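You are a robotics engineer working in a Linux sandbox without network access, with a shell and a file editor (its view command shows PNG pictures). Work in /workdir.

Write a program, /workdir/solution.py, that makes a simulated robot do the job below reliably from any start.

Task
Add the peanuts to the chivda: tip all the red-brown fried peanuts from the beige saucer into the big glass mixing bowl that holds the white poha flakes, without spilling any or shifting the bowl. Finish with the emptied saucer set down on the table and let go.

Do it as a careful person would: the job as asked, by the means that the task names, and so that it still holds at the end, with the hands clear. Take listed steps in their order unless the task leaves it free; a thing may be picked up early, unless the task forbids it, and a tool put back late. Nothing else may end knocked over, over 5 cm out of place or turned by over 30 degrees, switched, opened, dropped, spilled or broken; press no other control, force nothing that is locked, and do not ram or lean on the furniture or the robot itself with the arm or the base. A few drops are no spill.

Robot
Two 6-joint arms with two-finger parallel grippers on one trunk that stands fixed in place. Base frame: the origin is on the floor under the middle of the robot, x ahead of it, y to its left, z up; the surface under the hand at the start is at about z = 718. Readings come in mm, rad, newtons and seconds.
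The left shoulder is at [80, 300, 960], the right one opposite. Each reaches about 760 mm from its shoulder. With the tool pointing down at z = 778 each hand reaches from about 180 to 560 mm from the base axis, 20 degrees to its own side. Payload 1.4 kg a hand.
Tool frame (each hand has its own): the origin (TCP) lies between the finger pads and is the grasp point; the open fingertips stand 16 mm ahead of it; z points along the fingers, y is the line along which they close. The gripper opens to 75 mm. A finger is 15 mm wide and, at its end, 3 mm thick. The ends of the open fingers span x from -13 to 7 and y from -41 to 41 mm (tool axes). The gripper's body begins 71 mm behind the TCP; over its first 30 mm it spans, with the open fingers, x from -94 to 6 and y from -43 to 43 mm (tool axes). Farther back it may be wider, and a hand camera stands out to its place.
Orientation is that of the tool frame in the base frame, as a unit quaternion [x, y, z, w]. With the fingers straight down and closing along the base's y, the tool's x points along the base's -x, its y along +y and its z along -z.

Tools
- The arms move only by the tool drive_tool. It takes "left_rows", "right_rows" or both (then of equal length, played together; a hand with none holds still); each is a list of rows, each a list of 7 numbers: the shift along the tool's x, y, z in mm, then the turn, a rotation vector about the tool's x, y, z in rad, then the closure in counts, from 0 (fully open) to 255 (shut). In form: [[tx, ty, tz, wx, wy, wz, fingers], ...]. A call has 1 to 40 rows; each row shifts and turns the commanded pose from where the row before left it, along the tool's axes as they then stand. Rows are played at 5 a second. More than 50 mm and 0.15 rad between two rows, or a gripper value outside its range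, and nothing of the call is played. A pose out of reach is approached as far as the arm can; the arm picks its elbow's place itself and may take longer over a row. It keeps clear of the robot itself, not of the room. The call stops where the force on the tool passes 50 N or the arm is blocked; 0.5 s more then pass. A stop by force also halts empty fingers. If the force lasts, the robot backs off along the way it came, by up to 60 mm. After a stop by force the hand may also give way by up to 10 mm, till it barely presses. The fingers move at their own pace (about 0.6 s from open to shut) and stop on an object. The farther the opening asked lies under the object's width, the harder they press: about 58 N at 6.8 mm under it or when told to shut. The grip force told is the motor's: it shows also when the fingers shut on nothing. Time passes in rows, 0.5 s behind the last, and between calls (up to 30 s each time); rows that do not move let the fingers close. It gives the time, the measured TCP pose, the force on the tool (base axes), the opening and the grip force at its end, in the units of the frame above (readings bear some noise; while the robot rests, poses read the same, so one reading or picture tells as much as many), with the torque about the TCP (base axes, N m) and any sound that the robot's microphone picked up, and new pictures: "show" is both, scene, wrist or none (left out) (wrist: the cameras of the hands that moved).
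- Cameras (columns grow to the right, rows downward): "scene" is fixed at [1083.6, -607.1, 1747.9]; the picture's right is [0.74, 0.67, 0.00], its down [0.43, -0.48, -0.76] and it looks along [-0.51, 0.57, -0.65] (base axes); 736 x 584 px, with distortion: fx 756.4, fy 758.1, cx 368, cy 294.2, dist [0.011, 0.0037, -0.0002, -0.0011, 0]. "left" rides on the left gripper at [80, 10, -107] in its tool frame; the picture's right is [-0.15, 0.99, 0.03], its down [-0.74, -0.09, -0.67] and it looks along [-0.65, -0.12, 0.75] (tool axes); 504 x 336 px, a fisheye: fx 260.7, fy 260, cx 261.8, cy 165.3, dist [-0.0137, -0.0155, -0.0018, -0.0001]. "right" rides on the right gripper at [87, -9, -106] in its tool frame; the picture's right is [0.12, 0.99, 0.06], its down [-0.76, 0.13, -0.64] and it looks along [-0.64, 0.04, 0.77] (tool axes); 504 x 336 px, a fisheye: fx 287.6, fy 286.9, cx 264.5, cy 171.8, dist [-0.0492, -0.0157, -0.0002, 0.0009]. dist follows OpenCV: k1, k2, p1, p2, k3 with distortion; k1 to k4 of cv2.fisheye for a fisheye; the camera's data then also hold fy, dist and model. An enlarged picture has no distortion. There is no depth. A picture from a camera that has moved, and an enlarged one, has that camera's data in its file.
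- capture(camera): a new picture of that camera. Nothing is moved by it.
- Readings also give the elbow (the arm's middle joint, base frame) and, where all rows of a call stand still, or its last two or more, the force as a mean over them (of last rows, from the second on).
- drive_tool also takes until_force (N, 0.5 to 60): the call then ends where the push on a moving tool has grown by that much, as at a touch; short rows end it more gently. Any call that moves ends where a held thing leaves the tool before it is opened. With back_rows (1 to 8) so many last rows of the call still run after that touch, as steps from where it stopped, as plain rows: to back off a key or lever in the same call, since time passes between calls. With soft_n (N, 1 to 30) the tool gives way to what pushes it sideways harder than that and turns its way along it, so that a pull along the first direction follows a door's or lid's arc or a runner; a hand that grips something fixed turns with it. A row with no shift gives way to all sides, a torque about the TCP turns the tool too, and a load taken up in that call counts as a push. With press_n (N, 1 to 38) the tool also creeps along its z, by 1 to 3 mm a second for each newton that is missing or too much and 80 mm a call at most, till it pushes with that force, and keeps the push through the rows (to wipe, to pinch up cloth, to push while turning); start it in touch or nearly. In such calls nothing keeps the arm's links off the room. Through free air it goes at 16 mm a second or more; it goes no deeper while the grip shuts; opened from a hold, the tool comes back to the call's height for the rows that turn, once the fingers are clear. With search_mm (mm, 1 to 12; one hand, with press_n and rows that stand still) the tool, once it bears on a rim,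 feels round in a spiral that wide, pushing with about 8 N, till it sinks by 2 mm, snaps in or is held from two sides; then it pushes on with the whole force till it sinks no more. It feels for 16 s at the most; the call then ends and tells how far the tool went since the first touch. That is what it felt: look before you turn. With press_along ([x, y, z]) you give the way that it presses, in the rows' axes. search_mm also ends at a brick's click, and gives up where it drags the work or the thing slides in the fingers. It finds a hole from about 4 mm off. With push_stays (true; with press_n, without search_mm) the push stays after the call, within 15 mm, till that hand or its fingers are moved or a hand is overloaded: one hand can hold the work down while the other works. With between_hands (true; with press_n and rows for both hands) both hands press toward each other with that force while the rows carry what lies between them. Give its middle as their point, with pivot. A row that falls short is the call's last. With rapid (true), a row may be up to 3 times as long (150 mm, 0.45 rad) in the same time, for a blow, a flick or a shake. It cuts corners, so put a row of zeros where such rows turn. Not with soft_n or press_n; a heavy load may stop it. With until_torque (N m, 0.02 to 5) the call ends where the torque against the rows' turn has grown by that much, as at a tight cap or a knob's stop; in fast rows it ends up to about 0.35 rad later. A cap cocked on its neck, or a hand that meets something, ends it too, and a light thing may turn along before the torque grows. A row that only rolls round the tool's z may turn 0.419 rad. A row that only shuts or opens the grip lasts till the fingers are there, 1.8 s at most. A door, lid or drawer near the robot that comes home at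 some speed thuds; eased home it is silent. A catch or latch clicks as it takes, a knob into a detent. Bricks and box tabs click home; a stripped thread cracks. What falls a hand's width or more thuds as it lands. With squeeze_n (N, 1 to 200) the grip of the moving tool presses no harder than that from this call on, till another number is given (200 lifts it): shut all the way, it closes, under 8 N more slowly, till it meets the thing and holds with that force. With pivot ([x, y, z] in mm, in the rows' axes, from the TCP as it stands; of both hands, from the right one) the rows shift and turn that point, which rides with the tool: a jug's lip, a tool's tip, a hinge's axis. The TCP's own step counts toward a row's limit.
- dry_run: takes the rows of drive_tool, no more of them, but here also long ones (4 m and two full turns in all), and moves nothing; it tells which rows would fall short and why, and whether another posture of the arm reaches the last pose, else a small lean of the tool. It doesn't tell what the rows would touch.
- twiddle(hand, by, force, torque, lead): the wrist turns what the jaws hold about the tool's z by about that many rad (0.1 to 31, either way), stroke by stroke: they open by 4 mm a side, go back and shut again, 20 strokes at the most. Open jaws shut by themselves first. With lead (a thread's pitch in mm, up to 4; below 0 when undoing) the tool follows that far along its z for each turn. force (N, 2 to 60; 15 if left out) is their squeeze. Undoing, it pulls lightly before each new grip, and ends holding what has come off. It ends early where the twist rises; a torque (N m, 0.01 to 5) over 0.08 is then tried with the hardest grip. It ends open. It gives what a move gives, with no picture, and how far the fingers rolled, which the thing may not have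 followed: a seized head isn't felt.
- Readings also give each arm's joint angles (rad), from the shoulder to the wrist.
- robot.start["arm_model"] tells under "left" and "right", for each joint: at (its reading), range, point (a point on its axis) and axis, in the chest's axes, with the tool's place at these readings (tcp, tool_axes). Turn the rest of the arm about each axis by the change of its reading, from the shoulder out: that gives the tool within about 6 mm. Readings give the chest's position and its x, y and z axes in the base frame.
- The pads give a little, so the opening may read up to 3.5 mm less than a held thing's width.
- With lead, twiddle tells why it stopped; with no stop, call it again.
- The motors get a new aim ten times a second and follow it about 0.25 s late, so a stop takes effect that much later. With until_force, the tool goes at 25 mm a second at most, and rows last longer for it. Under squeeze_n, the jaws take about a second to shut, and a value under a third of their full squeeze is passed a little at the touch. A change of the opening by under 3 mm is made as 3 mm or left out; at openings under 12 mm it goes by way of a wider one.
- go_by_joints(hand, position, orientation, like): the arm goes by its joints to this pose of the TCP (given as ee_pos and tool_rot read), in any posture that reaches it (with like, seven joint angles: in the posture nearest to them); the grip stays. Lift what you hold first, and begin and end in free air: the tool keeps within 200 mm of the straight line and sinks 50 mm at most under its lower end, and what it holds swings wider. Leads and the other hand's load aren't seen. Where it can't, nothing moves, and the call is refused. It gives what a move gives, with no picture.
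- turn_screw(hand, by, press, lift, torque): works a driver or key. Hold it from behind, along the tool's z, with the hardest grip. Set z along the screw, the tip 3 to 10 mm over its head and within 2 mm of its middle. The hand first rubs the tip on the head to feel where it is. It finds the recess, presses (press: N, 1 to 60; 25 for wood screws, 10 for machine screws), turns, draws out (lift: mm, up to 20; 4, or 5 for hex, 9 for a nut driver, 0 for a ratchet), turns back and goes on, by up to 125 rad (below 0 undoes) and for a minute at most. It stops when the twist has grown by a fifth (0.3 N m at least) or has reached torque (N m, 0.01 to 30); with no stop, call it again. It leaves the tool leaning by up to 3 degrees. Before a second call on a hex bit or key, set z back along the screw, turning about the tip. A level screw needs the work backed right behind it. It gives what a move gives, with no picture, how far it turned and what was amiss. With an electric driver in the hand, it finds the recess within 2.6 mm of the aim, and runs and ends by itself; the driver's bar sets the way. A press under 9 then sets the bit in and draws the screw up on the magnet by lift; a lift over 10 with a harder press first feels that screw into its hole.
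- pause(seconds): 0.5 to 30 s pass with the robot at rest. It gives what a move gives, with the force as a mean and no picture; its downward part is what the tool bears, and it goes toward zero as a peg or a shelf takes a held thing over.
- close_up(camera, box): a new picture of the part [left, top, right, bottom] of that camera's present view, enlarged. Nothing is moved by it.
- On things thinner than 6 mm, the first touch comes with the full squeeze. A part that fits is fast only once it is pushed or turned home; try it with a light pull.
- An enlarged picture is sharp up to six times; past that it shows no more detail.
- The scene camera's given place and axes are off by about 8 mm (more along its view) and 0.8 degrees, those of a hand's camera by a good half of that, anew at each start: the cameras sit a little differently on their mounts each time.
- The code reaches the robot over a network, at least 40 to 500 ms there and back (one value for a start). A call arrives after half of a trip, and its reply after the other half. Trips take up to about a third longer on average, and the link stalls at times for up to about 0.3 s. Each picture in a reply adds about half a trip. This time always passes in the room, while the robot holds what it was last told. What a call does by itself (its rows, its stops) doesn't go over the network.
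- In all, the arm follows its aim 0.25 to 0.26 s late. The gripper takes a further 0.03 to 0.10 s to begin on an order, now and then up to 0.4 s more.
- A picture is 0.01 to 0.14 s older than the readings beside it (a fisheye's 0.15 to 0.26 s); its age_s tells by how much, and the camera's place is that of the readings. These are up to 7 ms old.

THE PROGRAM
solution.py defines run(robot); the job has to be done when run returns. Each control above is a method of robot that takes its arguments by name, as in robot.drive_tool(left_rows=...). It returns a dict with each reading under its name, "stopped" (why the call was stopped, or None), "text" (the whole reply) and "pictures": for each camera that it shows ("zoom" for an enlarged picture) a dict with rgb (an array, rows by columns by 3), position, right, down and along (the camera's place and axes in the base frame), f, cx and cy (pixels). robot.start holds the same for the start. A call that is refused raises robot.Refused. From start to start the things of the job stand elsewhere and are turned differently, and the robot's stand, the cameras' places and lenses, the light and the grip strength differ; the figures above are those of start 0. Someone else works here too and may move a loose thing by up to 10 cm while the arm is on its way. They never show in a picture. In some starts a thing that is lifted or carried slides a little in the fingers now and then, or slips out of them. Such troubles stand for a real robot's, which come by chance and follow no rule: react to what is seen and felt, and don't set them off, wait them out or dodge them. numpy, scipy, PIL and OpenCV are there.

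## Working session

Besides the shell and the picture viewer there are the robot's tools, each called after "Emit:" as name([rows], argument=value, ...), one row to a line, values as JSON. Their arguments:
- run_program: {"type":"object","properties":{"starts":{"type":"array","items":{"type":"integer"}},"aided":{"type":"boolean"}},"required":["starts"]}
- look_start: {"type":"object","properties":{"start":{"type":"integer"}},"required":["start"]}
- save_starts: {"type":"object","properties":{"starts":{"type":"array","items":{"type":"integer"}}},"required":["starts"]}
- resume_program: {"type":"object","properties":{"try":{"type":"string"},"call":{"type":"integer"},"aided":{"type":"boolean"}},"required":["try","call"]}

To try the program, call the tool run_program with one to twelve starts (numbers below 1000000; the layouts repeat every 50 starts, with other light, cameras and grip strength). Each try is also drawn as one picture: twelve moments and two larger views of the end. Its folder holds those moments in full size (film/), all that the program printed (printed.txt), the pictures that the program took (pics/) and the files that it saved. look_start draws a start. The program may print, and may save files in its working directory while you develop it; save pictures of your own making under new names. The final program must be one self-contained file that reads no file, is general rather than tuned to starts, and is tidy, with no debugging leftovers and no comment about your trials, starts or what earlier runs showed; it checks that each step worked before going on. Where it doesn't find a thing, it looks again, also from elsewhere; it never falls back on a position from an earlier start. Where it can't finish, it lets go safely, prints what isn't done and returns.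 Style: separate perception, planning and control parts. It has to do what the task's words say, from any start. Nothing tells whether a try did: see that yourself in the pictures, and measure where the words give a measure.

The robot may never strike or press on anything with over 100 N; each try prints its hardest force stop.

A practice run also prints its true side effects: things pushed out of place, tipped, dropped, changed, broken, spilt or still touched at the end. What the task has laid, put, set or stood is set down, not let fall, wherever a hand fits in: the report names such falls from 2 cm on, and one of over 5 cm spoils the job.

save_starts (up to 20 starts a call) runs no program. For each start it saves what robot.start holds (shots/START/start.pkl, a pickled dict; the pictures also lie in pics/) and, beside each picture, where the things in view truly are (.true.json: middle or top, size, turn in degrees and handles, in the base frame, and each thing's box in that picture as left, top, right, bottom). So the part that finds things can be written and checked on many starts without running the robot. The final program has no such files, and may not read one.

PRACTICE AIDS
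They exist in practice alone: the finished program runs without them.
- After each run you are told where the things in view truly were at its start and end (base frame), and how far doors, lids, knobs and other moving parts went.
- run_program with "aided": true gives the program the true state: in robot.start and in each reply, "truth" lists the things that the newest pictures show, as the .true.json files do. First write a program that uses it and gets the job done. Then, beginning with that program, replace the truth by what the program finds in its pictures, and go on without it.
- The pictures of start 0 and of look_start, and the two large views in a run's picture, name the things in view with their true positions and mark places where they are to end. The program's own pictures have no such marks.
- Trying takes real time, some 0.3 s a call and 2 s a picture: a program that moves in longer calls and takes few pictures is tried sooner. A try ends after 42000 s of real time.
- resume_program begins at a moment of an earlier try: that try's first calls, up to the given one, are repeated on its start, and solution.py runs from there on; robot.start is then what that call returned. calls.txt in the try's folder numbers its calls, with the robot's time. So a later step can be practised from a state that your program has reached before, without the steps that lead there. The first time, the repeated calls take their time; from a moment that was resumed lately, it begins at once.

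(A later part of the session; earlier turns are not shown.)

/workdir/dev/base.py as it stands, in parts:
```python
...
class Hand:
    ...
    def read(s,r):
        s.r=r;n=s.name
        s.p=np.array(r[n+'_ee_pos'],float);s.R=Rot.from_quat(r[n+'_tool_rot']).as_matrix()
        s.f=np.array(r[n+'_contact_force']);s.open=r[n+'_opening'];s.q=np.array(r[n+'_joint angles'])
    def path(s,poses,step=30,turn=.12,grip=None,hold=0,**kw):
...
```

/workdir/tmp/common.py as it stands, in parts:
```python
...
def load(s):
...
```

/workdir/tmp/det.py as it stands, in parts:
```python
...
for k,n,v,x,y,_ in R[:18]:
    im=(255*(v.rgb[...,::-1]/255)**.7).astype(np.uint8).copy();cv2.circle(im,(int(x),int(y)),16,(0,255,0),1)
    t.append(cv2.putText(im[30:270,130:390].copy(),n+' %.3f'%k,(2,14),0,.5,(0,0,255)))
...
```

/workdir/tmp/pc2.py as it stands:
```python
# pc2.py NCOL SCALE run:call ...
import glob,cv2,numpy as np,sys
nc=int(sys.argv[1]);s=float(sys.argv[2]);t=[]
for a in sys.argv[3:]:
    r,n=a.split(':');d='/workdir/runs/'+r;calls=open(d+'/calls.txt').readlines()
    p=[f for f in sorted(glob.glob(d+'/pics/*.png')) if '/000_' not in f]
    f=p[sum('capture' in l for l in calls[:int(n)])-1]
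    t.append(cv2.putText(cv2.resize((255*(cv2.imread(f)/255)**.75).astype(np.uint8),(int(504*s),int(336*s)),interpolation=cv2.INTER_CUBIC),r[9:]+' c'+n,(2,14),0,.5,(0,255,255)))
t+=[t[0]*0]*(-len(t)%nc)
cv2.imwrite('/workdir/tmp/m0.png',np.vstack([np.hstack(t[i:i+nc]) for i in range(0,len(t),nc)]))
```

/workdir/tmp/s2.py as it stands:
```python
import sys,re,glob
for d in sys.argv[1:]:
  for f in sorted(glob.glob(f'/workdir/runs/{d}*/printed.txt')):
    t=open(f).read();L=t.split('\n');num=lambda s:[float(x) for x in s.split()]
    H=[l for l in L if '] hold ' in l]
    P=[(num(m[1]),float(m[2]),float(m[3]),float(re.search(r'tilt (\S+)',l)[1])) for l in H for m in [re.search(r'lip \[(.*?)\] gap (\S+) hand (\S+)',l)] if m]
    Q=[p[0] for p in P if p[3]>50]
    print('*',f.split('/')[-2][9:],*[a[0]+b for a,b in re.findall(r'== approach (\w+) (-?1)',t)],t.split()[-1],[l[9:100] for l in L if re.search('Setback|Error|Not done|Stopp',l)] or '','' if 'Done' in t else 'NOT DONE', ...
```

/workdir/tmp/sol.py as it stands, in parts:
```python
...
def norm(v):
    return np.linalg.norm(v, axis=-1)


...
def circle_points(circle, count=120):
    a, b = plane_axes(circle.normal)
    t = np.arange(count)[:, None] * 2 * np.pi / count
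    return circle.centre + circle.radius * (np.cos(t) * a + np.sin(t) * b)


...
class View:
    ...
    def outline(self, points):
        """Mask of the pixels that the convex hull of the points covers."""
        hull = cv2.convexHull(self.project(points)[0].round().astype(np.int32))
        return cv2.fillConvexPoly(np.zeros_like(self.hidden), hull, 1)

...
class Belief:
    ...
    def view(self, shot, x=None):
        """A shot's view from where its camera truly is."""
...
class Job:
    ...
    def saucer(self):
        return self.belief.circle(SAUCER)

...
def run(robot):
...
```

Emit:
run_program(starts=[353,348,346,354,355,356,357,358], aided=true)

```text
start 353: the program ran to its end; ended at 147 s after 75 calls; force stops 0; side effects: none; picture: runs/100_start353/film.png
truly, at the start (base frame, mm): saucer of fried peanuts middle [419.0, -180.0, 741.0], turned -52.0 degrees; glass mixing bowl middle [709.0, 58.0, 791.0], turned -4.0 degrees; saucer of chana dal middle [552.0, 365.0, 738.0], turned -127.0 degrees; spoon middle [577.0, -325.0, 735.0], turned -14.0 degrees; teaspoon middle [573.0, -386.0, 734.0], turned -19.0 degrees; steel snack bowl middle [543.0, 511.0, 747.0], turned -124.0 degrees; flowered plate middle [665.0, -170.0, 739.0], turned -60.0 degrees; salt cup middle [712.0, -322.0, 738.0], turned -86.0 degrees; napkin middle [633.0, -531.0, 729.0], its own corners [[534.0, -437.0, 728.0], [534.0, -443.0, 729.0], [541.0, -441.0, 730.0], [544.0, -438.0, 731.0]], 26% lying open; kitchen scale tare button middle [519.0, 641.0, 745.0], slid to -0.0 (shut 0.0, open 2.0); steel snack bowl middle [693.0, 515.0, 747.0], turned -113.0 degrees; round wooden board middle [702.0, 93.0, 739.0], turned -88.0 degrees; openwork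 place mat middle [723.0, 96.0, 728.0], turned -88.0 degrees; turmeric cup middle [761.0, -477.0, 738.0], turned -101.0 degrees; chilli cup middle [811.0, -318.0, 738.0], turned -106.0 degrees; artificial fir tree middle [815.0, 248.0, 807.0], turned -88.0 degrees
truly, at the end (base frame, mm): saucer of fried peanuts middle [421.0, -182.0, 741.0], turned -51.0 degrees; glass mixing bowl middle [709.0, 58.0, 791.0], turned -4.0 degrees; saucer of chana dal middle [552.0, 365.0, 738.0], turned -127.0 degrees
truly, parts that move: kitchen scale tare button slides from 0 (shut) to 2 (open) mm: -0 at the start, -0 to -0 on the way, -0 at the end
                                                                                                                                                                                                                                                                                                                                                                                                                                                                                                                                                                                                                                                                                                                                                                                                                                                                                                                                                                                                                                                                                                                                                                                                                                                                                                                                                                                                                                                                                                                                                                                                                                                                                                                                                                                                               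                                                                                                                                                                                                                                                                                                                                                                                                                                                                                                                                                                                                                                                                                                                                                                           end 146.7

start 348: the program ran to its end; ended at 207 s after 112 calls; force stops 0; side effects: spilled 1 ml, and the words allow no drop; picture: runs/100_start348/film.png
truly, at the start (base frame, mm): saucer of fried peanuts middle [354.0, -95.0, 751.0], turned 163.0 degrees; glass mixing bowl middle [721.0, 113.0, 802.0], turned 144.0 degrees; spoon middle [550.0, -283.0, 745.0], turned 16.0 degrees; teaspoon middle [600.0, -360.0, 744.0], turned 4.0 degrees; saucer of chana dal middle [614.0, 422.0, 748.0], turned -91.0 degrees; steel snack bowl middle [536.0, 537.0, 757.0], turned -132.0 degrees; napkin middle [592.0, -492.0, 739.0], its own corners [[496.0, -392.0, 738.0], [496.0, -398.0, 739.0], [503.0, -397.0, 740.0], [507.0, -394.0, 741.0]], 26% lying open; flowered plate middle [642.0, -130.0, 749.0], turned -63.0 degrees; salt cup middle [723.0, -345.0, 748.0], turned -140.0 degrees; round wooden board middle [694.0, 132.0, 749.0], turned -91.0 degrees; openwork place mat middle [714.0, 134.0, 738.0], turned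 -91.0 degrees; turmeric cup middle [755.0, -422.0, 748.0], turned -51.0 degrees; kitchen scale tare button middle [517.0, 684.0, 756.0], slid to -0.0 (shut 0.0, open 2.0); artificial fir tree middle [814.0, 282.0, 817.0], turned -91.0 degrees; sugar cup middle [806.0, -329.0, 750.0], turned -79.0 degrees; steel snack bowl middle [682.0, 603.0, 757.0], turned -78.0 degrees
truly, at the end (base frame, mm): saucer of fried peanuts middle [348.0, -63.0, 751.0], turned 155.0 degrees; glass mixing bowl middle [721.0, 113.0, 802.0], turned 144.0 degrees
truly, parts that move: kitchen scale tare button slides from 0 (shut) to 2 (open) mm: -0 at the start, -0 to -0 on the way, -0 at the end
                                                                                                                                                                                                                                                                                                                                                                                                                                                                                                                                                                                                                                                                                                                                                                                                                                                                                                                                                                                                                                                                                                                                                                                                                                                                                                                                                                                                                                                                                                                                                                                                                                                                                                                                                                        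                                                                                                                                                                                                                                                                                                                                                                                                                                                                                                                                                                                                                                                                                                                                                                                                                  end 206.5

start 346: the program ran to its end; ended at 146 s after 68 calls; force stops 0; side effects: none; picture: runs/100_start346/film.png
truly, at the start (base frame, mm): saucer of fried peanuts middle [364.0, -184.0, 771.0], turned 161.0 degrees; glass mixing bowl middle [634.0, 66.0, 822.0], turned -5.0 degrees; spoon middle [490.0, -383.0, 766.0], turned 5.0 degrees; saucer of chana dal middle [574.0, 360.0, 768.0], turned -70.0 degrees; steel snack bowl middle [478.0, 484.0, 778.0], turned -107.0 degrees; flowered plate middle [581.0, -193.0, 769.0], turned -62.0 degrees; teaspoon middle [561.0, -434.0, 764.0], turned 4.0 degrees; napkin middle [542.0, -549.0, 759.0], its own corners [[446.0, -454.0, 758.0], [446.0, -461.0, 759.0], [453.0, -459.0, 760.0], [456.0, -456.0, 761.0]], 26% lying open; salt cup middle [675.0, -384.0, 768.0], turned -118.0 degrees; kitchen scale tare button middle [440.0, 591.0, 776.0], slid to -0.0 (shut 0.0, open 2.0); steel snack bowl middle [623.0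, 500.0, 778.0], turned -102.0 degrees; round wooden board middle [623.0, 65.0, 770.0], turned -90.0 degrees; artificial fir tree middle [737.0, 216.0, 837.0], turned -90.0 degrees; openwork place mat middle [643.0, 68.0, 758.0], turned -90.0 degrees; turmeric cup middle [716.0, -447.0, 768.0], turned -142.0 degrees; artificial spider plant middle [728.0, -132.0, 847.0], turned -90.0 degrees
truly, at the end (base frame, mm): saucer of fried peanuts middle [359.0, -189.0, 771.0], turned 160.0 degrees; glass mixing bowl middle [634.0, 66.0, 822.0], turned -5.0 degrees; steel snack bowl middle [478.0, 484.0, 778.0], turned -107.0 degrees; saucer of chana dal middle [574.0, 360.0, 768.0], turned -70.0 degrees; kitchen scale tare button middle [440.0, 591.0, 776.0], slid to -0.0 (shut 0.0, open 2.0); napkin middle [542.0, -549.0, 759.0], its own corners [[446.0, -454.0, 758.0], [446.0, -461.0, 759.0], [453.0, -459.0, 760.0], [456.0, -456.0, 761.0]], 26% lying open
truly, parts that move: kitchen scale tare button slides from 0 (shut) to 2 (open) mm: -0 at the start, -0 to -0 on the way, -0 at the end
                                                                                                                                                                                                                                                                                                                                                                                                                                                                                                                                                                                                                                                                                                                                                                                                                                                                                                                                                                                                                                                                                                                                                                                                                                                                                                                                     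                                                                                                                                                                                                                                                                                                                                                                                                                                                                                                                                                                                                                                                                                                                                                                                                                                                                                                                                                                                                                                                                                                                                                                                                                                                     end 146.2

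start 354: the program ran to its end; ended at 160 s after 77 calls; force stops 0; side effects: none; picture: runs/100_start354/film.png
truly, at the start (base frame, mm): saucer of fried peanuts middle [368.0, -110.0, 823.0], turned 158.0 degrees; glass mixing bowl middle [708.0, 60.0, 879.0], turned 140.0 degrees; spoon middle [571.0, -329.0, 818.0], turned -19.0 degrees; saucer of chana dal middle [579.0, 415.0, 820.0], turned -63.0 degrees; teaspoon middle [546.0, -439.0, 815.0], turned -5.0 degrees; flowered plate middle [630.0, -181.0, 820.0], turned -65.0 degrees; napkin middle [563.0, -573.0, 810.0], its own corners [[462.0, -461.0, 808.0], [462.0, -467.0, 810.0], [470.0, -466.0, 811.0], [474.0, -463.0, 812.0]], 26% lying open; steel snack bowl middle [563.0, 587.0, 830.0], turned -102.0 degrees; round wooden board middle [695.0, 103.0, 821.0], turned -93.0 degrees; salt cup middle [745.0, -391.0, 820.0], turned -108.0 degrees; turmeric cup middle [732.0, -478.0, 820.0], turned -43.0 degrees; chilli cup middle [770.0, -245.0, 820.0], turned -105.0 degrees; openwork place mat middle [717.0, 104.0, 809.0], turned -93.0 degrees; steel snack bowl middle [725.0, 560.0, 830.0], turned -127.0 degrees; artificial spider plant middle [798.0, -123.0, 910.0], turned -93.0 degrees; kitchen scale tare button middle [562.0, 698.0, 828.0], slid to -0.0 (shut 0.0, open 2.0)
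truly, at the end (base frame, mm): saucer of fried peanuts middle [364.0, -105.0, 823.0], turned 149.0 degrees; glass mixing bowl middle [708.0, 60.0, 879.0], turned 140.0 degrees; saucer of chana dal middle [579.0, 415.0, 820.0], turned -63.0 degrees; teaspoon middle [546.0, -439.0, 815.0], turned -5.0 degrees; napkin middle [563.0, -573.0, 810.0], its own corners [[462.0, -461.0, 808.0], [462.0, -467.0, 810.0], [470.0, -466.0, 811.0], [474.0, -463.0, 812.0]], 26% lying open; steel snack bowl middle [563.0, 587.0, 830.0], turned -102.0 degrees; spoon middle [571.0, -329.0, 818.0], turned -19.0 degrees
truly, parts that move: kitchen scale tare button slides from 0 (shut) to 2 (open) mm: -0 at the start, -0 to -0 on the way, -0 at the end
                                                                                                                                                                                                                                                                                                                                                                                                                                                                                                                                                                                                                                                                                                                                                                                                                                                                                                                                                                                                                                                                                                                                                                                                                                                                                                                                                                                                                                                                                                                                                                                                                                                                                                                  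                                                                                                                                                                                                                                                                                                                                                                                                                                                                                                                                                                                                                                                                                                                                                                                                                                                                        end 159.9

start 355: the program ran to its end; ended at 190 s after 78 calls; force stops 0; side effects: none; picture: runs/100_start355/film.png
truly, at the start (base frame, mm): saucer of fried peanuts middle [378.0, -117.0, 712.0], turned -140.0 degrees; glass mixing bowl middle [720.0, 155.0, 760.0], turned -89.0 degrees; steel snack bowl middle [499.0, 523.0, 718.0], turned -100.0 degrees; teaspoon middle [613.0, -339.0, 705.0], turned 2.0 degrees; saucer of chana dal middle [609.0, 439.0, 709.0], turned -56.0 degrees; spoon middle [638.0, -241.0, 707.0], turned -29.0 degrees; napkin middle [688.0, -454.0, 700.0], its own corners [[584.0, -372.0, 699.0], [585.0, -378.0, 700.0], [591.0, -375.0, 701.0], [594.0, -372.0, 702.0]], 26% lying open; round wooden board middle [701.0, 154.0, 710.0], turned -83.0 degrees; steel snack bowl middle [618.0, 573.0, 718.0], turned -79.0 degrees; flowered plate middle [688.0, -103.0, 709.0], turned -55.0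 degrees; openwork place mat middle [721.0, 159.0, 699.0], turned -83.0 degrees; kitchen scale tare button middle [496.0, 652.0, 716.0], slid to -0.0 (shut 0.0, open 2.0); artificial fir tree middle [796.0, 313.0, 775.0], turned -83.0 degrees; salt cup middle [787.0, -314.0, 709.0], turned -123.0 degrees
truly, at the end (base frame, mm): saucer of fried peanuts middle [377.0, -110.0, 712.0], turned -137.0 degrees; glass mixing bowl middle [720.0, 155.0, 760.0], turned -89.0 degrees
truly, parts that move: kitchen scale tare button slides from 0 (shut) to 2 (open) mm: -0 at the start, -0 to -0 on the way, -0 at the end
                                                                                                                                                                                                                                                                                                                                                                                                                                                                                                                                                                                                                                                                                                                                                                                                                                                                                                                                                                                                                                                                                                                                                                                                                                                                                                                                                                                                                                                                                                                                                                                                                                                                                                                                                                                                                                            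                                                                                                                                                                                                                                                                                                                                                                                                                                                                                                                                                                                                                                                                                                                                              end 189.8

start 356: the program ran to its end; ended at 146 s after 77 calls; force stops 0; side effects: none; picture: runs/100_start356/film.png
truly, at the start (base frame, mm): saucer of fried peanuts middle [398.0, 160.0, 868.0], turned 178.0 degrees; glass mixing bowl middle [803.0, 219.0, 925.0], turned -170.0 degrees; teaspoon middle [686.0, -288.0, 861.0], turned 20.0 degrees; spoon middle [685.0, -220.0, 863.0], turned 27.0 degrees; saucer of chana dal middle [613.0, 572.0, 865.0], turned -132.0 degrees; napkin middle [722.0, -433.0, 855.0], its own corners [[608.0, -332.0, 854.0], [608.0, -339.0, 855.0], [616.0, -336.0, 856.0], [619.0, -333.0, 857.0]], 26% lying open; round wooden board middle [777.0, 264.0, 867.0], turned -87.0 degrees; openwork place mat middle [800.0, 268.0, 854.0], turned -87.0 degrees; flowered plate middle [745.0, -30.0, 866.0], turned -59.0 degrees
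truly, at the end (base frame, mm): saucer of fried peanuts middle [398.0, 164.0, 868.0], turned 180.0 degrees; glass mixing bowl middle [803.0, 219.0, 925.0], turned -170.0 degrees; saucer of chana dal middle [613.0, 572.0, 865.0], turned -132.0 degrees; teaspoon middle [686.0, -288.0, 861.0], turned 20.0 degrees; steel snack bowl middle [587.0, 726.0, 876.0], turned -74.0 degrees
                                                                                                                                                                                                                                                                                                                                                                                                                                                                                                                                                                                                                                                                                                                                                                                                                                                                                                                                                                                                                                                                                                                                                                                                                                                                                                                                                                                                                                                                                                                                                                                                                                                                                                                                                                                                                                                                                                                                                                                                                                                                                               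                                                                                                                                                                                                                                                                                                                                                                                                                                                                                           end 145.6

start 357: the program ran to its end; ended at 129 s after 59 calls; force stops 0; side effects: none; picture: runs/100_start357/film.png
truly, at the start (base frame, mm): saucer of fried peanuts middle [334.0, 61.0, 749.0], turned 11.0 degrees; glass mixing bowl middle [645.0, 145.0, 800.0], turned -6.0 degrees; teaspoon middle [525.0, -341.0, 742.0], turned 5.0 degrees; saucer of chana dal middle [520.0, 419.0, 746.0], turned -107.0 degrees; spoon middle [575.0, -267.0, 744.0], turned -5.0 degrees; napkin middle [570.0, -486.0, 737.0], its own corners [[471.0, -391.0, 736.0], [471.0, -397.0, 737.0], [478.0, -395.0, 738.0], [481.0, -392.0, 739.0]], 26% lying open; steel snack bowl middle [447.0, 559.0, 756.0], turned -148.0 degrees; flowered plate middle [604.0, -123.0, 747.0], turned -61.0 degrees; salt cup middle [680.0, -337.0, 746.0], turned -90.0 degrees; round wooden board middle [644.0, 140.0, 748.0], turned -89.0 degrees; openwork place mat middle [665.0, 143.0, 736.0], turned -89.0 degrees; steel snack bowl middle [597.0, 564.0, 756.0], turned -69.0 degrees; artificial fir tree middle [758.0, 295.0, 814.0], turned -89.0 degrees; chilli cup middle [777.0, -192.0, 746.0], turned -108.0 degrees; kitchen scale tare button middle [429.0, 694.0, 754.0], slid to -0.0 (shut 0.0, open 2.0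); artificial spider plant middle [754.0, -59.0, 829.0], turned -89.0 degrees
truly, at the end (base frame, mm): saucer of fried peanuts middle [330.0, 53.0, 749.0], turned 15.0 degrees; glass mixing bowl middle [645.0, 145.0, 800.0], turned -6.0 degrees; steel snack bowl middle [447.0, 559.0, 756.0], turned -148.0 degrees; teaspoon middle [525.0, -341.0, 742.0], turned 5.0 degrees; saucer of chana dal middle [520.0, 419.0, 746.0], turned -107.0 degrees; spoon middle [575.0, -267.0, 744.0], turned -5.0 degrees
truly, parts that move: kitchen scale tare button slides from 0 (shut) to 2 (open) mm: -0 at the start, -0 to -0 on the way, -0 at the end
                                                                                                                                                                                                                                                                                                                                                                                                                                                                                                                                                                                                                                                                                                                                                                                                                                                                                                                                                                                                                                                                                                                                                                                                                                                                                                                                                                                                                                                                                                                                                                                                                                                                                                                                                                                                                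                                                                                                                                                                                                                                                                                                                                                                                                                                                                                                                                                                                                                                                                                                                                                                          end 129.2

start 358: the program ran to its end; ended at 166 s after 81 calls; force stops 0; side effects: none; picture: runs/100_start358/film.png
truly, at the start (base frame, mm): saucer of fried peanuts middle [339.0, -93.0, 749.0], turned -86.0 degrees; glass mixing bowl middle [721.0, 66.0, 800.0], turned -44.0 degrees; saucer of chana dal middle [578.0, 369.0, 746.0], turned -92.0 degrees; teaspoon middle [568.0, -364.0, 742.0], turned -36.0 degrees; spoon middle [608.0, -297.0, 744.0], turned -17.0 degrees; steel snack bowl middle [559.0, 528.0, 755.0], turned -124.0 degrees; flowered plate middle [641.0, -169.0, 747.0], turned -64.0 degrees; napkin middle [588.0, -529.0, 737.0], its own corners [[494.0, -429.0, 736.0], [493.0, -435.0, 737.0], [501.0, -433.0, 738.0], [504.0, -431.0, 739.0]], 26% lying open; steel snack bowl middle [709.0, 490.0, 755.0], turned -110.0 degrees; round wooden board middle [694.0, 92.0, 747.0], turned -92.0 degrees; kitchen scale tare button middle [510.0, 656.0, 754.0], slid to -0.0 (shut 0.0, open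 2.0); salt cup middle [766.0, -356.0, 746.0], turned -57.0 degrees; turmeric cup middle [749.0, -437.0, 746.0], turned -143.0 degrees; openwork place mat middle [715.0, 94.0, 736.0], turned -92.0 degrees; artificial fir tree middle [816.0, 241.0, 814.0], turned -92.0 degrees; artificial spider plant middle [793.0, -113.0, 827.0], turned -92.0 degrees
truly, at the end (base frame, mm): saucer of fried peanuts middle [340.0, -81.0, 749.0], turned -85.0 degrees; glass mixing bowl middle [721.0, 66.0, 800.0], turned -44.0 degrees; saucer of chana dal middle [578.0, 369.0, 746.0], turned -92.0 degrees; teaspoon middle [568.0, -364.0, 742.0], turned -36.0 degrees
truly, parts that move: kitchen scale tare button slides from 0 (shut) to 2 (open) mm: -0 at the start, -0 to -0 on the way, -0 at the end
                                                                                                                                                                                                                                                                                                                                                                                                                                                                                                                                                                                                                                                                                                                                                                                                                                                                                                                                                                                                                                                                                                                                                                                                                                                                                                                                                                                                                                                                                                                                                                                                                                                         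                                                                                                                                                                                                                                                                                                                                                                                                                                                                                                                                                                                                                                                                                                                                                                                                                                                                                                                                 end 166.4
```

```bash
cd /workdir && python3 tmp/s2.py 100; grep -v "== \(surv\|prep\)" runs/100_start348/printed.txt | sed -n 12,85p | cut -c1-150 | sed 's/dq \[[^]]*\]//'
```

```text
* 346 r1 146.2   A 34 10 14 seat 5.3 4.3 | b 4 1 -1 -2 -5 -5 -3 -3 -3 -3 -3 -3 -3 -3 | gap 22 41 lip [-10.0, 13.0, 9.0]
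* 348 l-1 l-1 206.5 ['the left arm was stopped: stopped in row 11 (left hand): the held thing left the tool; the ']  A 20 12 18 seat 4.2 4.9 5.5 3.8 | b 8 8 6 6 4 4 4 1 0 0 2 1 1 1 -2 -1 | gap 30 43 lip [-9.0, -3.0, 19.0]
* 353 r1 146.7   A 61 17 16 seat 5.1 4.8 3.9 | b 7 7 2 5 5 4 5 5 5 5 5 5 2 2 | gap 28 49 lip [-8.0, 7.0, 5.0]
* 354 l-1 159.9   A 23 13 11 seat 5.5 5.0 4.2 | b 11 11 -6 -12 -12 -14 -14 -15 -16 -16 -14 -14 -17 -19 | gap 24 44 lip [-10.0, -4.0, 14.0]
* 355 l-1 189.8   A 24 10 12 seat 4.8 4.8 3.3 | b 4 4 4 4 4 4 4 4 4 4 2 2 2 2 | gap 28 42 lip [-15.0, -3.0, 7.0]
* 356 l1 145.6   A 43 14 21 seat 4.8 4.1 | b 10 11 8 9 8 7 8 8 9 9 7 7 6 6 | gap 26 33 lip [-15.0, 1.0, -9.0]
* 357 r1 129.2   A 31 10 13 seat 3.8 | b 4 0 -0 -0 -3 -3 -3 -3 -4 -4 -3 -3 -6 -7 | gap 22 49 lip [-11.0, 14.0, 3.0]
* 358 l-1 166.4   A 18 10 25 seat 5.0 5.3 3.8 | b 1 1 3 3 3 0 0 0 0 2 2 2 2 2 | gap 33 46 lip [-10.0, -10.0, 12.0]
[  9  19.7] move l err [ 0.7 -1.9  0.4]  q [-32.  11. 132.  -3.  30. -59.] W 2.40 f [2.7, -1.7, -1.4] op 15.1
[ 10  21.5] move l err [ 1.2 -0.4  1.3]  q [-32.  18. 136. -14.  30. -60.] W 2.40 f [-0.3, 0.2, 1.9] op 15.1
[ 11  21.5] sees saucer left True [348.5 -88.1 760. ] r 68.8 [-5.5  6.9 -5. ] (0.93 1.00 d0 s1.3) (0.93 1.00 d60 s1.0)
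[ 12  25.9] move l err [-0.5 -0.9  1.3]  q [-35.  32. 134. -27.  28. -63.] W 2.40 f [-1.1, 2.9, 1.8] op 15.1
[ 13  25.9] sees saucer left True [347.7 -89.  759.9] r 68.9 [-6.3  6.  -5.1] (0.88 1.00 d0 s1.4) (0.88 1.00 d60 s0.2)
[ 14  28.9] move l err [ 1.5 -0.5  0.5]  q [-37.  39. 129. -30.  26. -65.] W 2.40 f [-1.2, 2.1, 2.0] op 15.1
[ 15  28.9] sees saucer left True [347.4 -89.2 760.4] r 68.9 [-6.6  5.8 -4.6] (0.82 0.97 d0 s0.3) (0.82 0.97 d60 s0.1)
[ 16  30.4] move l err [-1.9  1.  -2.1]  q [-38.  39. 129. -30.  26. -66.] W 2.40 f [1.1, 1.1, -2.6] op 15.2
[ 17  30.4] sees saucer left True [347.4 -89.4 760.6] r 68.9 [-6.6  5.6 -4.4] (0.77 0.94 d0 s0.2) (0.77 0.94 d60 s0.0)
[ 18  32.0] move l err [ 1.8 -1.3  0.6]  q [-37.  39. 129. -30.  26. -65.] W 2.40 f [-0.5, -1.1, -2.7] op 15.1
[ 19  32.0] sees saucer left True [347.7 -89.4 761. ] r 68.8 [-6.3  5.6 -4. ] (0.82 0.97 d0 s0.4) (0.82 0.97 d60 s0.1)
[ 20  34.3] grip 0.0 4.4 7.2
[ 21  35.3] grip 0.0 4.2 28.6
[ 21  35.3] seat 4.2 step 0.0 off -0.0
[ 22  36.5] grip 8.5 8.1 0.0
[ 23  38.1] move l err [ 1.1 -1.5  2.2]  q [-38.  41. 127. -30.  26. -65.] W 2.40 f [-1.6, 2.3, 1.7] op 8.2
[ 24  39.8] grip 0.0 5.5 7.0
[ 25  40.8] grip 0.0 4.9 27.2
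[ 26  40.8] hold bite [7.5 2.1] cx -6.3 rot [ 2.1  1.5 -1.5] op 4.9 tilt 2.7 true 3 err [-6.3  3.9 -3. ] 
[ 27  43.9] move l err [-0.6  0.9 -2.6]  q [-38.  40. 127. -29.  26. -65.] W 2.40 f [1.6, -0.2, -4.2] op 4.9
[ 28  46.1] move l err [-2.2  2.6 -4.7]  q [-39.  36. 128. -24.  23. -65.] W 2.96 f [1.3, -1.5, -5.4] op 4.9
[ 29  46.1] hold bite [7.5 2.1] cx -6.3 rot [ 2.1  1.5 -1.5] op 4.9 tilt 0.9 true 1 err [-6.5  3.5 -1.5] 
[ 29  46.1] == line_up left -1 zero [ 0.3 -0.1  0.8  2.  -0.7  1.9] cam [-1.2 -3.  -5.4] F [ 1.1 -1.7 -0.  -0.   1.5  1.5]
Setback: the left arm was stopped: stopped in row 11 (left hand): the held thing left the tool; the commanded pose is now the measured one
[ 30  49.3] == let_go left -1 zero [ 0.3 -0.1  0.8  2.  -0.7  1.9] cam [-1.2 -3.  -5.4] F [ 1.1 -1.7 -0.  -0.   1.5  1.5]
[ 31  50.5] grip 15.0 15.0 0.1
[ 32  54.7] move l err [-0.3 -0.9  0. ]  q [-33.   8. 127.   3.  25. -63.] W 2.96 f [1.1, -2.5, -0.2] op 15.0
[ 33  56.7] move l err [ 0.8  1.1 -0.3]  q [-33.   3. 119.  15.  26. -62.] W 2.96 f [-1.2, 0.4, -3.4] op 15.0
[ 34  58.0] grip 75.0 74.5 0.1
[ 35  58.0] sees bowl scene True [718.1 121.8 841.5] r 84.4 [-2.9  8.8 -2.5] (1.00 1.00 d0 s1.9) (1.00 1.00 d60 s1.7)
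[ 35  58.0] sees saucer scene True [339.9 -64.4 761.1] r 68.8 [-6.1  6.6 -3.9] (1.00 1.00 d0 s2.1) (1.00 1.00 d60 s1.2)
[ 36  58.0] sees bowl scene True [718.4 122.1 841.6] r 84.4 [-2.6  9.1 -2.4] (1.00 1.00 d0 s1.6) (1.00 1.00 d60 s1.5)
[ 36  58.0] sees saucer scene True [340.5 -64.  761. ] r 68.8 [-5.5  7.  -4. ] (1.00 1.00 d0 s0.9) (1.00 1.00 d60 s0.9)
[ 37  62.6] move l err [-0.   1.4  2.3]  q [-15.  47.  34.  72.   2.  -2.] W 2.96 f [-7.5, 0.7, -3.1] op 74.5
[ 38  62.6] sees bowl left True [717.6 120.8 842.5] r 84.3 [-3.4  7.8 -1.5] (0.95 0.95 d0 s0.8) (0.95 0.95 d60 s-0.0)
[ 39  66.9] move l err [ 2.6  1.4 -4.2]  q [-52.  50.  58.  70.   1.  -1.] W 2.96 f [3.1, -3.7, 0.5] op 74.5
[ 40  66.9] sees saucer left True [338.5 -64.  761. ] r 68.9 [-7.5  7.  -4. ] (0.94 1.00 d0 s0.5) (0.94 1.00 d60 s0.1)
[ 40  66.9] == approach left -1 zero [ 0.4 -0.2  0.9  2.2 -0.4  2.2] cam [-1.3 -3.  -5.5] F [-0.9 -4.7  1.8 -0.8  0.9 -0. ]
[ 41  70.1] grip 15.0 14.6 0.1
[ 42  74.6] move l err [-0.4 -0.6  2.4]  q [-28.  11. 132.   1.  34. -52.] W 2.96 f [3.7, -1.8, -0.7] op 14.6
[ 43  76.6] move l err [-1.4 -0.9  1.1]  q [-28.  18. 136. -10.  34. -53.] W 2.96 f [0.0, -0.8, 1.8] op 14.6
[ 44  76.6] sees saucer left True [338.7 -63.8 760.7] r 68.8 [-7.3  7.2 -4.3] (0.89 1.00 d0 s0.3) (0.89 1.00 d60 s0.2)
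[ 45  80.6] move l err [ 0.7 -1.   2.1]  q [-30.  31. 135. -23.  33. -56.] W 2.96 f [-0.1, 1.4, 1.8] op 14.6
[ 46  80.6] sees saucer left True [338.5 -64.3 760.9] r 68.8 [-7.5  6.7 -4.1] (0.88 1.00 d0 s0.6) (0.88 1.00 d60 s0.0)
[ 47  82.2] move l err [-0.7  1.6 -1.4]  q [-30.  32. 135. -23.  33. -56.] W 2.96 f [2.2, 0.8, 2.0] op 14.6
[ 48  82.2] sees saucer left True [338.4 -64.4 760.9] r 68.8 [-7.6  6.6 -4.1] (0.86 1.00 d0 s0.1) (0.86 1.00 d60 s0.0)
[ 49  83.7] move l err [ 1.9 -0.7  0.4]  q [-31.  31. 134. -23.  33. -55.] W 2.96 f [3.4, -0.9, -3.7] op 14.6
[ 50  83.7] sees saucer left True [338.5 -64.4 761.2] r 68.8 [-7.5  6.6 -3.8] (0.87 1.00 d0 s0.3) (0.87 1.00 d60 s0.2)
[ 51  86.5] move l err [ 0.2 -0.2  0.6]  q [-34.  38. 131. -27.  31. -58.] W 2.96 f [-1.5, 1.9, 2.0] op 14.6
[ 52  86.5] sees saucer left True [338.4 -64.5 761.3] r 68.8 [-7.6  6.5 -3.7] (0.82 0.97 d0 s0.1) (0.82 0.97 d60 s0.0)
[ 53  88.8] grip 0.0 5.3 6.9
[ 54  89.7] grip 0.0 4.9 28.9
[ 54  89.7] seat 4.9 step -5.6 off -6.0
[ 55  90.9] grip 15.0 15.0 0.1
[ 56  90.9] sees saucer left True [338.5 -65.  761.3] r 68.8 [-7.5  6.  -3.7] (0.84 0.99 d0 s0.1) (0.84 0.99 d60 s0.1)
[ 57  93.3] move l err [0.2 0.8 1.4]  q [-32.  39. 126. -20.  35. -51.] W 2.96 f [-3.5, 0.3, 1.8] op 15.0
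[ 58  93.3] sees saucer left True [338.9 -64.6 761.2] r 68.8 [-7.1  6.4 -3.8] (0.82 0.97 d0 s0.7) (0.82 0.97 d60 s0.0)
[ 59  94.8] move l err [-0.5 -0.   0.1]  q [-32.  39. 125. -19.  35. -50.] W 2.96 f [-3.5, 0.5, 2.6] op 15.0
[ 60  94.8] sees saucer left True [338.9 -64.6 761.1] r 68.8 [-7.1  6.4 -3.9] (0.82 0.97 d0 s0.1) (0.82 0.97 d60 s0.1)
[ 61  96.6] grip 0.0 5.5 6.3
[ 62  97.6] grip 0.0 5.5 29.4
[ 62  97.6] seat 5.5 step -10.1 off 10.8
[ 63  98.8] grip 15.0 15.3 0.0
[ 64  98.8] sees saucer left True [339.1 -64.8 761.1] r 68.8 [-6.9  7.2 -3.9] (0.82 0.97 d0 s0.1) (0.82 0.97 d60 s0.0)
[ 65 101.8] move l err [-0.3  0.8 -0.1]  q [-30.  44. 114.  -4.  41. -37.] W 2.96 f [-3.2, 1.0, 2.7] op 15.3
[ 66 101.8] sees saucer left True [339.1 -65.1 761. ] r 68.8 [-6.9  6.9 -4. ] (0.83 1.00 d0 s0.9) (0.83 1.00 d60 s0.5)
[ 67 104.0] grip 0.0 4.2 6.6
[ 68 105.5] grip 0.0 3.8 28.7
[ 68 105.5] seat 3.8 step 0.0 off 2.1
[ 69 106.7] grip 8.5 7.5 0.0
[ 70 108.3] move l err [ 0.9 -1.5  1.7]  q [-30.  45. 113.  -5.  42. -38.] W 2.96 f [-2.7, 3.4, 2.4] op 7.5
[ 71 109.8] grip 0.0 4.9 7.2
[ 72 110.8] grip 0.0 4.5 28.4
[ 73 110.8] hold bite [6.1 2.6] cx -5.9 rot [ 1.9  1.8 -1.8] op 4.5 tilt 3.5 true 3 err [-8.3  4.8 -2. ] 
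```

```bash
cd /workdir && cat > tmp/dp2.py <<'EOF'
import sys,re,glob
for d in sys.argv[1:]:
  for f in sorted(glob.glob(f'/workdir/runs/{d}*/printed.txt')):
    L=open(f).read().split('\n')
    for i,l in enumerate(L):
        if '] seat' in l and 'grip 15' not in L[i+1] and 'grip' in L[i+1]:
            r=[x for x in L[:i] if 'sees saucer' in x][-1];r=re.search(r' r (\S+)',r)[1]
            b=[];ev=''
            for x in L[i+1:]:
                if '] seat' in x: break
                if '] hold' in x: b.append('%.0f'%float(re.search(r'bite \[\s*(\S+)',x)[1])+'/'+re.search(r' op (\S+)',x)[1])
                if 'Setback' in x: ev+=x[9:30]+x[55:80]
            print(f.split('/')[-2].replace('start',''),'r',r,'seat',L[i-2].split()[-2],l.split('seat')[1].split()[0],l.split()[-1] if 'off' in l else '','| nar',L[i+1].split()[-2],re.search(r'err (\[.*?\])',L[i+2])[1],L[i+2].split()[-1],'->',L[i+3].split()[-2],L[i+4].split()[-2],'|',*b[:4],b[-1] if b else '',ev)
EOF
python3 tmp/dp2.py 089 09 100
```

```text
089_235 r 65.6 seat 4.6 4.2 4.4 | nar 8.4 [ 0.2 -0.7  1.2] 8.4 -> 4.8 4.2 | 3/4.2 1/4.2 -1/4.0 -1/4.0 -6/3.2 
089_314 r 74.3 seat 4.5 4.3 1.1 | nar 8.5 [1.4 0.4 1.9] 8.5 -> 5.6 5.3 | 8/5.3 8/5.3 7/4.9 5/4.2 4/3.8 
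089_326 r 74.7 seat 4.6 4.3 1.4 | nar 8.7 [ 0.8 -0.1  2. ] 8.7 -> 5.5 5.2 | 11/5.2 11/5.2 11/5.2 12/5.2 9/5.2 
089_330 r 67.4 seat 4.6 4.2 -2.2 | nar 8.2 [0.4 0.4 0.6] 8.2 -> 4.9 4.6 | 5/4.6 5/4.6 5/4.6 the right arm was storight hand): the held thi
089_330 r 67.5 seat 3.8 3.6 0.6 | nar 7.2 [ 4.1 -3.2  4.8] 7.2 -> 4.2 4.0 | -3/4.0 -3/4.0 -3/4.0 -4/4.0 -5/3.6 
089_337 r 67.1 seat 3.6 3.4 -1.2 | nar 6.9 [ 3.2 -1.2  4.2] 7.0 -> 3.8 3.6 | 3/3.6 3/3.6 -1/3.6 -1/3.6 -5/3.5 
095_101 r 74.9 seat 4.8 4.5 2.5 | nar 10.5 [ 0.5 -0.4  1. ] 10.5 -> 5.8 4.8 | 13/4.8 13/5.0 9/4.5 9/4.5 10/4.2 
095_235 r 65.6 seat 4.6 4.2 4.8 | nar 10.4 [ 0.6 -0.4  2.2] 10.4 -> 5.2 4.2 | 6/4.2 6/4.2 6/4.0 4/4.0 -7/3.2 
095_237 r 67.3 seat 4.4 3.9 -2.1 | nar 9.9 [0.9 0.1 0.7] 9.9 -> 5.5 5.1 | 6/5.1 6/5.1 6/5.1 the left arm was stopeft hand): the held thing
095_237 r 67.6 seat 3.9 3.9 1.5 | nar 9.4 [ 2.1 -1.7  1.4] 9.7 -> 5.3 5.1 | 4/5.1 4/5.1 4/5.1 4/5.1 3/5.1 
095_302 r 69.2 seat 4.7 4.2 -1.4 | nar 10.2 [-0.1 -0.5  5.1] 10.2 -> 5.5 4.9 | 8/4.9 5/4.9 1/4.7 2/4.6 0/3.5 
095_31 r 68.6 seat 4.0 3.6 2.1 | nar 9.2 [ 1.9 -0.9  4. ] 9.2 -> 5.0 5.0 | 4/5.0 4/5.0 0/4.3 -0/4.3 -2/4.0 
095_314 r 74.3 seat 4.4 4.2 2.0 | nar 10.1 [ 2.1 -0.5  2.9] 10.1 -> 5.5 4.9 | 9/4.9 9/4.9 7/4.5 6/4.4 7/4.4 
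095_326 r 74.6 seat 4.3 4.1 2.5 | nar 10.1 [0.  0.1 2.2] 10.1 -> 5.2 4.9 | 10/4.9 10/4.9 10/4.9 10/4.9 3/4.9 
095_337 r 67.1 seat 3.6 3.4 -0.4 | nar 10.4 [ 2.6 -1.3  1.7] 10.4 -> 5.7 4.8 | 6/4.8 2/4.6 2/4.6 1/4.6 -1/3.5 
099_346 r 68.1 seat 4.1 3.9 -0.2 | nar 9.6 [ 2.4 -0.7  2.6] 9.6 -> 5.1 5.0 | 17/5.0 17/4.8 15/4.8 11/4.8 2/4.8 peanuts are left in tthe saucer is no long
099_348 r 68.8 seat 4.5 4.2 -2.2 | nar 10.1 [ 0.4 -1.9  1.3] 10.1 -> 6.1 4.9 | 8/4.9 8/4.8 6/4.4 6/4.4 0/3.6 
099_353 r 67.9 seat 4.5 4.2 1.2 | nar 10.2 [2.4 0.5 2.1] 10.2 -> 5.4 5.1 | 9/5.1 9/5.1 5/5.1 7/5.1 6/5.1 peanuts are left in t
100_346 r 68.1 seat 4.7 4.3 -0.0 | nar 8.6 [ 2.8 -0.7  2.2] 8.7 -> 5.2 5.0 | 4/5.0 1/5.0 -1/5.0 -2/5.0 -3/4.8 
100_348 r 68.8 seat 4.4 4.2 -0.0 | nar 8.1 [ 1.1 -1.5  2.2] 8.2 -> 5.5 4.9 | 8/4.9 8/4.9 8/4.9 the left arm was stopeft hand): the held thing
100_348 r 68.8 seat 4.2 3.8 2.1 | nar 7.5 [ 0.9 -1.5  1.7] 7.5 -> 4.9 4.5 | 6/4.5 6/4.5 4/4.0 4/4.0 -1/3.6 
100_353 r 67.9 seat 3.9 3.9 0.2 | nar 7.5 [ 1.  -0.2  1.2] 7.5 -> 4.8 4.5 | 7/4.5 7/4.5 2/4.5 5/4.5 2/4.5 
100_354 r 75.1 seat 4.5 4.2 0.9 | nar 8.4 [ 0.2 -0.   2.1] 8.4 -> 5.3 5.0 | 11/5.0 11/5.0 -6/4.0 -12/4.0 -19/3.8 
100_355 r 66.4 seat 3.7 3.3 1.2 | nar 8.9 [ 1.9 -0.8  2.5] 8.9 -> 5.2 4.8 | 4/4.8 4/4.8 4/4.8 4/4.8 2/4.8 
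100_356 r 75.7 seat 4.1 4.1 -1.2 | nar 8.1 [ 0.6 -0.5  0.4] 8.1 -> 5.2 4.8 | 10/4.8 11/4.8 8/4.8 9/4.8 6/4.8 
100_357 r 69.5 seat 4.2 3.8 -1.0 | nar 7.8 [1.2 1.2 1.3] 7.8 -> 4.8 4.5 | 4/4.5 0/4.5 -0/4.5 -0/4.5 -7/3.5 
100_358 r 68.3 seat 4.2 3.8 3.3 | nar 7.7 [ 0.8 -0.4  1.4] 7.7 -> 4.8 4.3 | 1/4.3 1/4.3 3/4.3 3/4.3 2/4.3 
```

```bash
cd /workdir && grep "hold\|area" runs/100_start354/printed.txt | cut -c1-130; grep area runs/100_start353/printed.txt runs/100_start356/printed.txt; python3 - <<'EOF'
import re,subprocess
n=[re.match(r'\[\s*(\d+)',l)[1] for l in open('/workdir/runs/100_start354/printed.txt') if '] hold' in l]
a=[re.match(r'\[\s*(\d+)',l)[1] for l in open('/workdir/runs/100_start353/printed.txt') if 'area' in l]
b=[re.match(r'\[\s*(\d+)',l)[1] for l in open('/workdir/runs/100_start356/printed.txt') if 'area' in l]
subprocess.run(['python3','tmp/pc2.py','3','1']+['100_start354:'+n[i] for i in (1,2,3,-1)]+['100_start353:'+a[0],'100_start356:'+b[0]])
EOF
```

```text
[ 40  63.7] hold bite [10.6  1.9] cx -8.0 rot [ 1.6  1.8 -1.8] op 5.0 tilt 2.9 true 3 err [ -6.  -12.6  -4.5] 
[ 43  69.0] hold bite [10.6  1.9] cx -8.0 rot [ 1.6  1.8 -1.8] op 5.0 tilt 1.9 true 2 err [ -4.5 -12.5  -1.5] 
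[ 45  77.4] hold bite [-5.6  2.3] cx -1.9 rot [-0.1  3.5 -3.4] op 4.0 tilt 2.6 true 3 err [ 0.7 -6.4 -3.5] lip [96. 28. 53.] gap 2
[ 47  80.8] hold bite [-12.    2.4] cx -2.6 rot [ 0.2  3.9 -3.8] op 4.0 tilt 19.3 true 19 err [ 1.8 -5.7 -1.3] lip [12. -1. 34.] g
[ 49  84.1] hold bite [-11.9   2.5] cx -2.6 rot [ 0.2  3.9 -3.8] op 3.9 tilt 39.9 true 40 err [ 1.1 -3.9 -0.9] lip [-5. -5. 24.] g
[ 51  86.2] hold bite [-14.1   2.3] cx 2.0 rot [-0.1  5.6 -5.5] op 3.9 tilt 37.5 true 37 err [ 1.9 -4.2 -3. ] lip [ 1. -3. 30.] ga
[ 53  91.2] hold bite [-14.1   2.3] cx 2.0 rot [-0.1  5.6 -5.5] op 3.9 tilt 59.6 true 60 err [ 1.5 -4.1  0. ] lip [-10.  -4.  14.]
[ 55  95.7] hold bite [-14.8   1.8] cx 3.1 rot [ 0.9  4.9 -4.9] op 3.9 tilt 75.6 true 75 err [ 2.  -5.2  0.9] lip [-8. -5.  3.] ga
[ 57 100.0] hold bite [-15.5   2.5] cx 4.1 rot [ 1.3  7.4 -7.3] op 3.9 tilt 86.5 true 87 err [ 1.8 -7.7  3.9] lip [-1. -3.  5.] ga
[ 59 105.1] hold bite [-15.5   2.5] cx 4.1 rot [ 1.3  7.4 -7.3] op 3.9 tilt 105.2 true 106 err [  1.5 -10.6   4.3] lip [-7. -5. 10
[ 61 109.6] hold bite [-14.4   2.3] cx 6.4 rot [ 1.6  9.6 -9.5] op 3.9 tilt 117.5 true 118 err [ -0.4 -12.4   5.2] lip [-2. -8.  7
[ 64 117.2] hold bite [-14.4   2.3] cx 6.4 rot [ 1.6  9.6 -9.5] op 3.9 tilt 138.4 true 139 err [ -0.4 -11.2   2.9] lip [ 1. -2.  9
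[ 64 117.2] peanut area 23
[ 66 125.8] hold bite [-16.8   2.2] cx 6.8 rot [-0.3  9.2 -8.8] op 3.9 tilt 2.1 true 3 err [ 6.7 -5.  -7. ] 
[ 66 125.8] peanut area 13
[ 68 133.7] hold bite [-18.9   1.7] cx 9.6 rot [-3.   9.3 -8.6] op 3.8 tilt 2.5 true 4 err [ -1.7 -16.2  -3.9] 
[ 76 154.0] peanut area 11
runs/100_start353/printed.txt:[ 62 106.8] peanut area 61
runs/100_start353/printed.txt:[ 64 114.9] peanut area 17
runs/100_start353/printed.txt:[ 74 141.7] peanut area 16
runs/100_start356/printed.txt:[ 64 105.3] peanut area 43
runs/100_start356/printed.txt:[ 66 113.4] peanut area 14
runs/100_start356/printed.txt:[ 76 141.0] peanut area 21
```

View /workdir/tmp/m0.png

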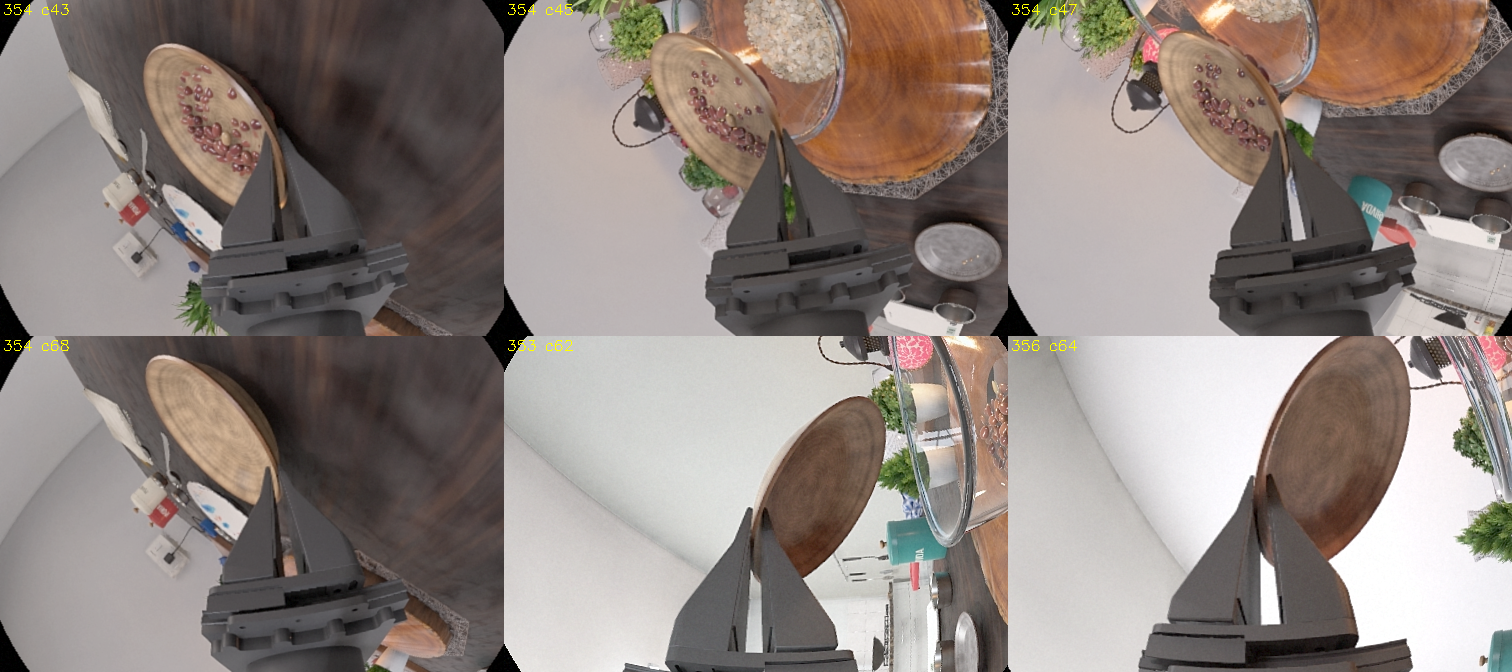

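```bash
cd /workdir && OMP_NUM_THREADS=1 python3 tmp/mkset.py tset2 100 && cat > tmp/det2.py <<'EOF'
import sys;sys.path.insert(0,'/workdir/tmp')
import pickle,cv2,numpy as np
from sol import *
S=sum([pickle.load(open(f'/workdir/tmp/{n}.pkl','rb')) for n in sys.argv[1:]],[])
S=[s for s in S if not s[0].endswith(':0')]
POS={'099_353:52:120','098_353:58:120','099_353:52:140','098_348:45:120','095_237:86:120'}
def score(view,saucer,a,b,rr,plane,er):
    inside=1.*view.outline(circle_points(saucer._replace(radius=rr*saucer.radius)))*(view.hidden==0)
    ppm=view.focal[0]/norm(saucer.centre-view.position)
    red=np.log(view.rgb+12)@[1,-1.5,0.5]
    if plane:
        y,x=np.nonzero(inside);A=np.c_[x,y,x*0+1];red[y,x]-=A@np.linalg.lstsq(A,red[y,x],rcond=None)[0]
    g=lambda im,w:cv2.GaussianBlur(im,(0,0),w*ppm)
    def mean(w): return g(red*inside,w)/(g(inside,w)+1e-9)
    return ((mean(a)-mean(b))*(g(inside,er)>0.9)).max()
for p in [(1.5,6,.87,0,1.5),(1.5,6,.87,1,1.5),(1.5,4,.87,0,1.5),(1.5,4,.87,1,1.5),(1.5,6,.87,0,3),(1.5,5,.9,0,3),(1.2,4,.9,0,3),(1.5,5,.9,0,4)]:
    R=[(score(v,c,*p),n) for n,v,c,s in S]
    print(p,'pos',np.round(sorted(k for k,n in R if n in POS),3),'neg',[('%.3f'%k,n) for k,n in sorted([r for r in R if r[1] not in POS])[::-1][:4]])
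EOF
python3 tmp/det2.py tset tset2
```

```text
24 [0.45 0.48 0.49 0.49 0.5  0.5  0.52 0.54 0.55 0.55 0.56 0.57 0.57 0.57
 0.59 0.59 0.6  0.6  0.61 0.62]
(1.5, 6, 0.87, 0, 1.5) pos [0.111 0.152 0.209 0.211 0.227] neg [('0.108', '099_346:139:140'), ('0.062', '100_353:60:140'), ('0.061', '082_320:62:120'), ('0.060', '088_340:60:120')]
(1.5, 6, 0.87, 1, 1.5) pos [0.111 0.152 0.209 0.209 0.225] neg [('0.111', '099_346:139:140'), ('0.062', '100_353:60:140'), ('0.060', '082_320:62:120'), ('0.060', '088_340:60:120')]
(1.5, 4, 0.87, 0, 1.5) pos [0.083 0.113 0.147 0.15  0.158] neg [('0.098', '099_346:139:140'), ('0.046', '088_340:60:120'), ('0.046', '082_320:62:120'), ('0.045', '100_353:60:140')]
(1.5, 4, 0.87, 1, 1.5) pos [0.083 0.113 0.147 0.15  0.158] neg [('0.099', '099_346:139:140'), ('0.046', '088_340:60:120'), ('0.045', '082_320:62:120'), ('0.045', '100_353:60:140')]
(1.5, 6, 0.87, 0, 3) pos [0.111 0.152 0.209 0.211 0.227] neg [('0.108', '099_346:139:140'), ('0.062', '100_353:60:140'), ('0.061', '082_320:62:120'), ('0.060', '088_340:60:120')]
(1.5, 5, 0.9, 0, 3) pos [0.1   0.136 0.185 0.187 0.202] neg [('0.117', '099_346:139:140'), ('0.055', '100_353:60:140'), ('0.055', '088_340:60:120'), ('0.054', '082_320:62:120')]
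(1.2, 4, 0.9, 0, 3) pos [0.094 0.126 0.165 0.166 0.177] neg [('0.122', '099_346:139:140'), ('0.057', '100_353:60:140'), ('0.053', '088_340:60:120'), ('0.052', '082_320:62:120')]
(1.5, 5, 0.9, 0, 4) pos [0.1   0.136 0.185 0.187 0.202] neg [('0.117', '099_346:139:140'), ('0.055', '100_353:60:140'), ('0.055', '088_340:60:120'), ('0.054', '082_320:62:120')]
```

```bash
cd /workdir && sed -i "s/^R=\[\]/S=[s for s in S if not s[0].endswith(':0')];R=[]/; s/im=(255\*(v.rgb\[...,::-1\]\/255)\*\*.7).astype(np.uint8).copy();/im=(255*(v.rgb[...,::-1]\/255)**.7).astype(np.uint8).copy();cv2.drawContours(im,cv2.findContours(v.hidden,cv2.RETR_LIST,1)[0],-1,(255,100,0),1);/" tmp/det.py && python3 tmp/det.py tset tset2 | tail -1
```

```text
Traceback (most recent call last):
  File "/workdir/tmp/det.py", line 14, in <module>
    k,ins=contrast(v,c);y,x=np.unravel_index(k.argmax(),k.shape);R.append((k.max(),n,v,x,y,peanut_area(v,c)))
                                                                                           ^^^^^^^^^^^
NameError: name 'peanut_area' is not defined
```

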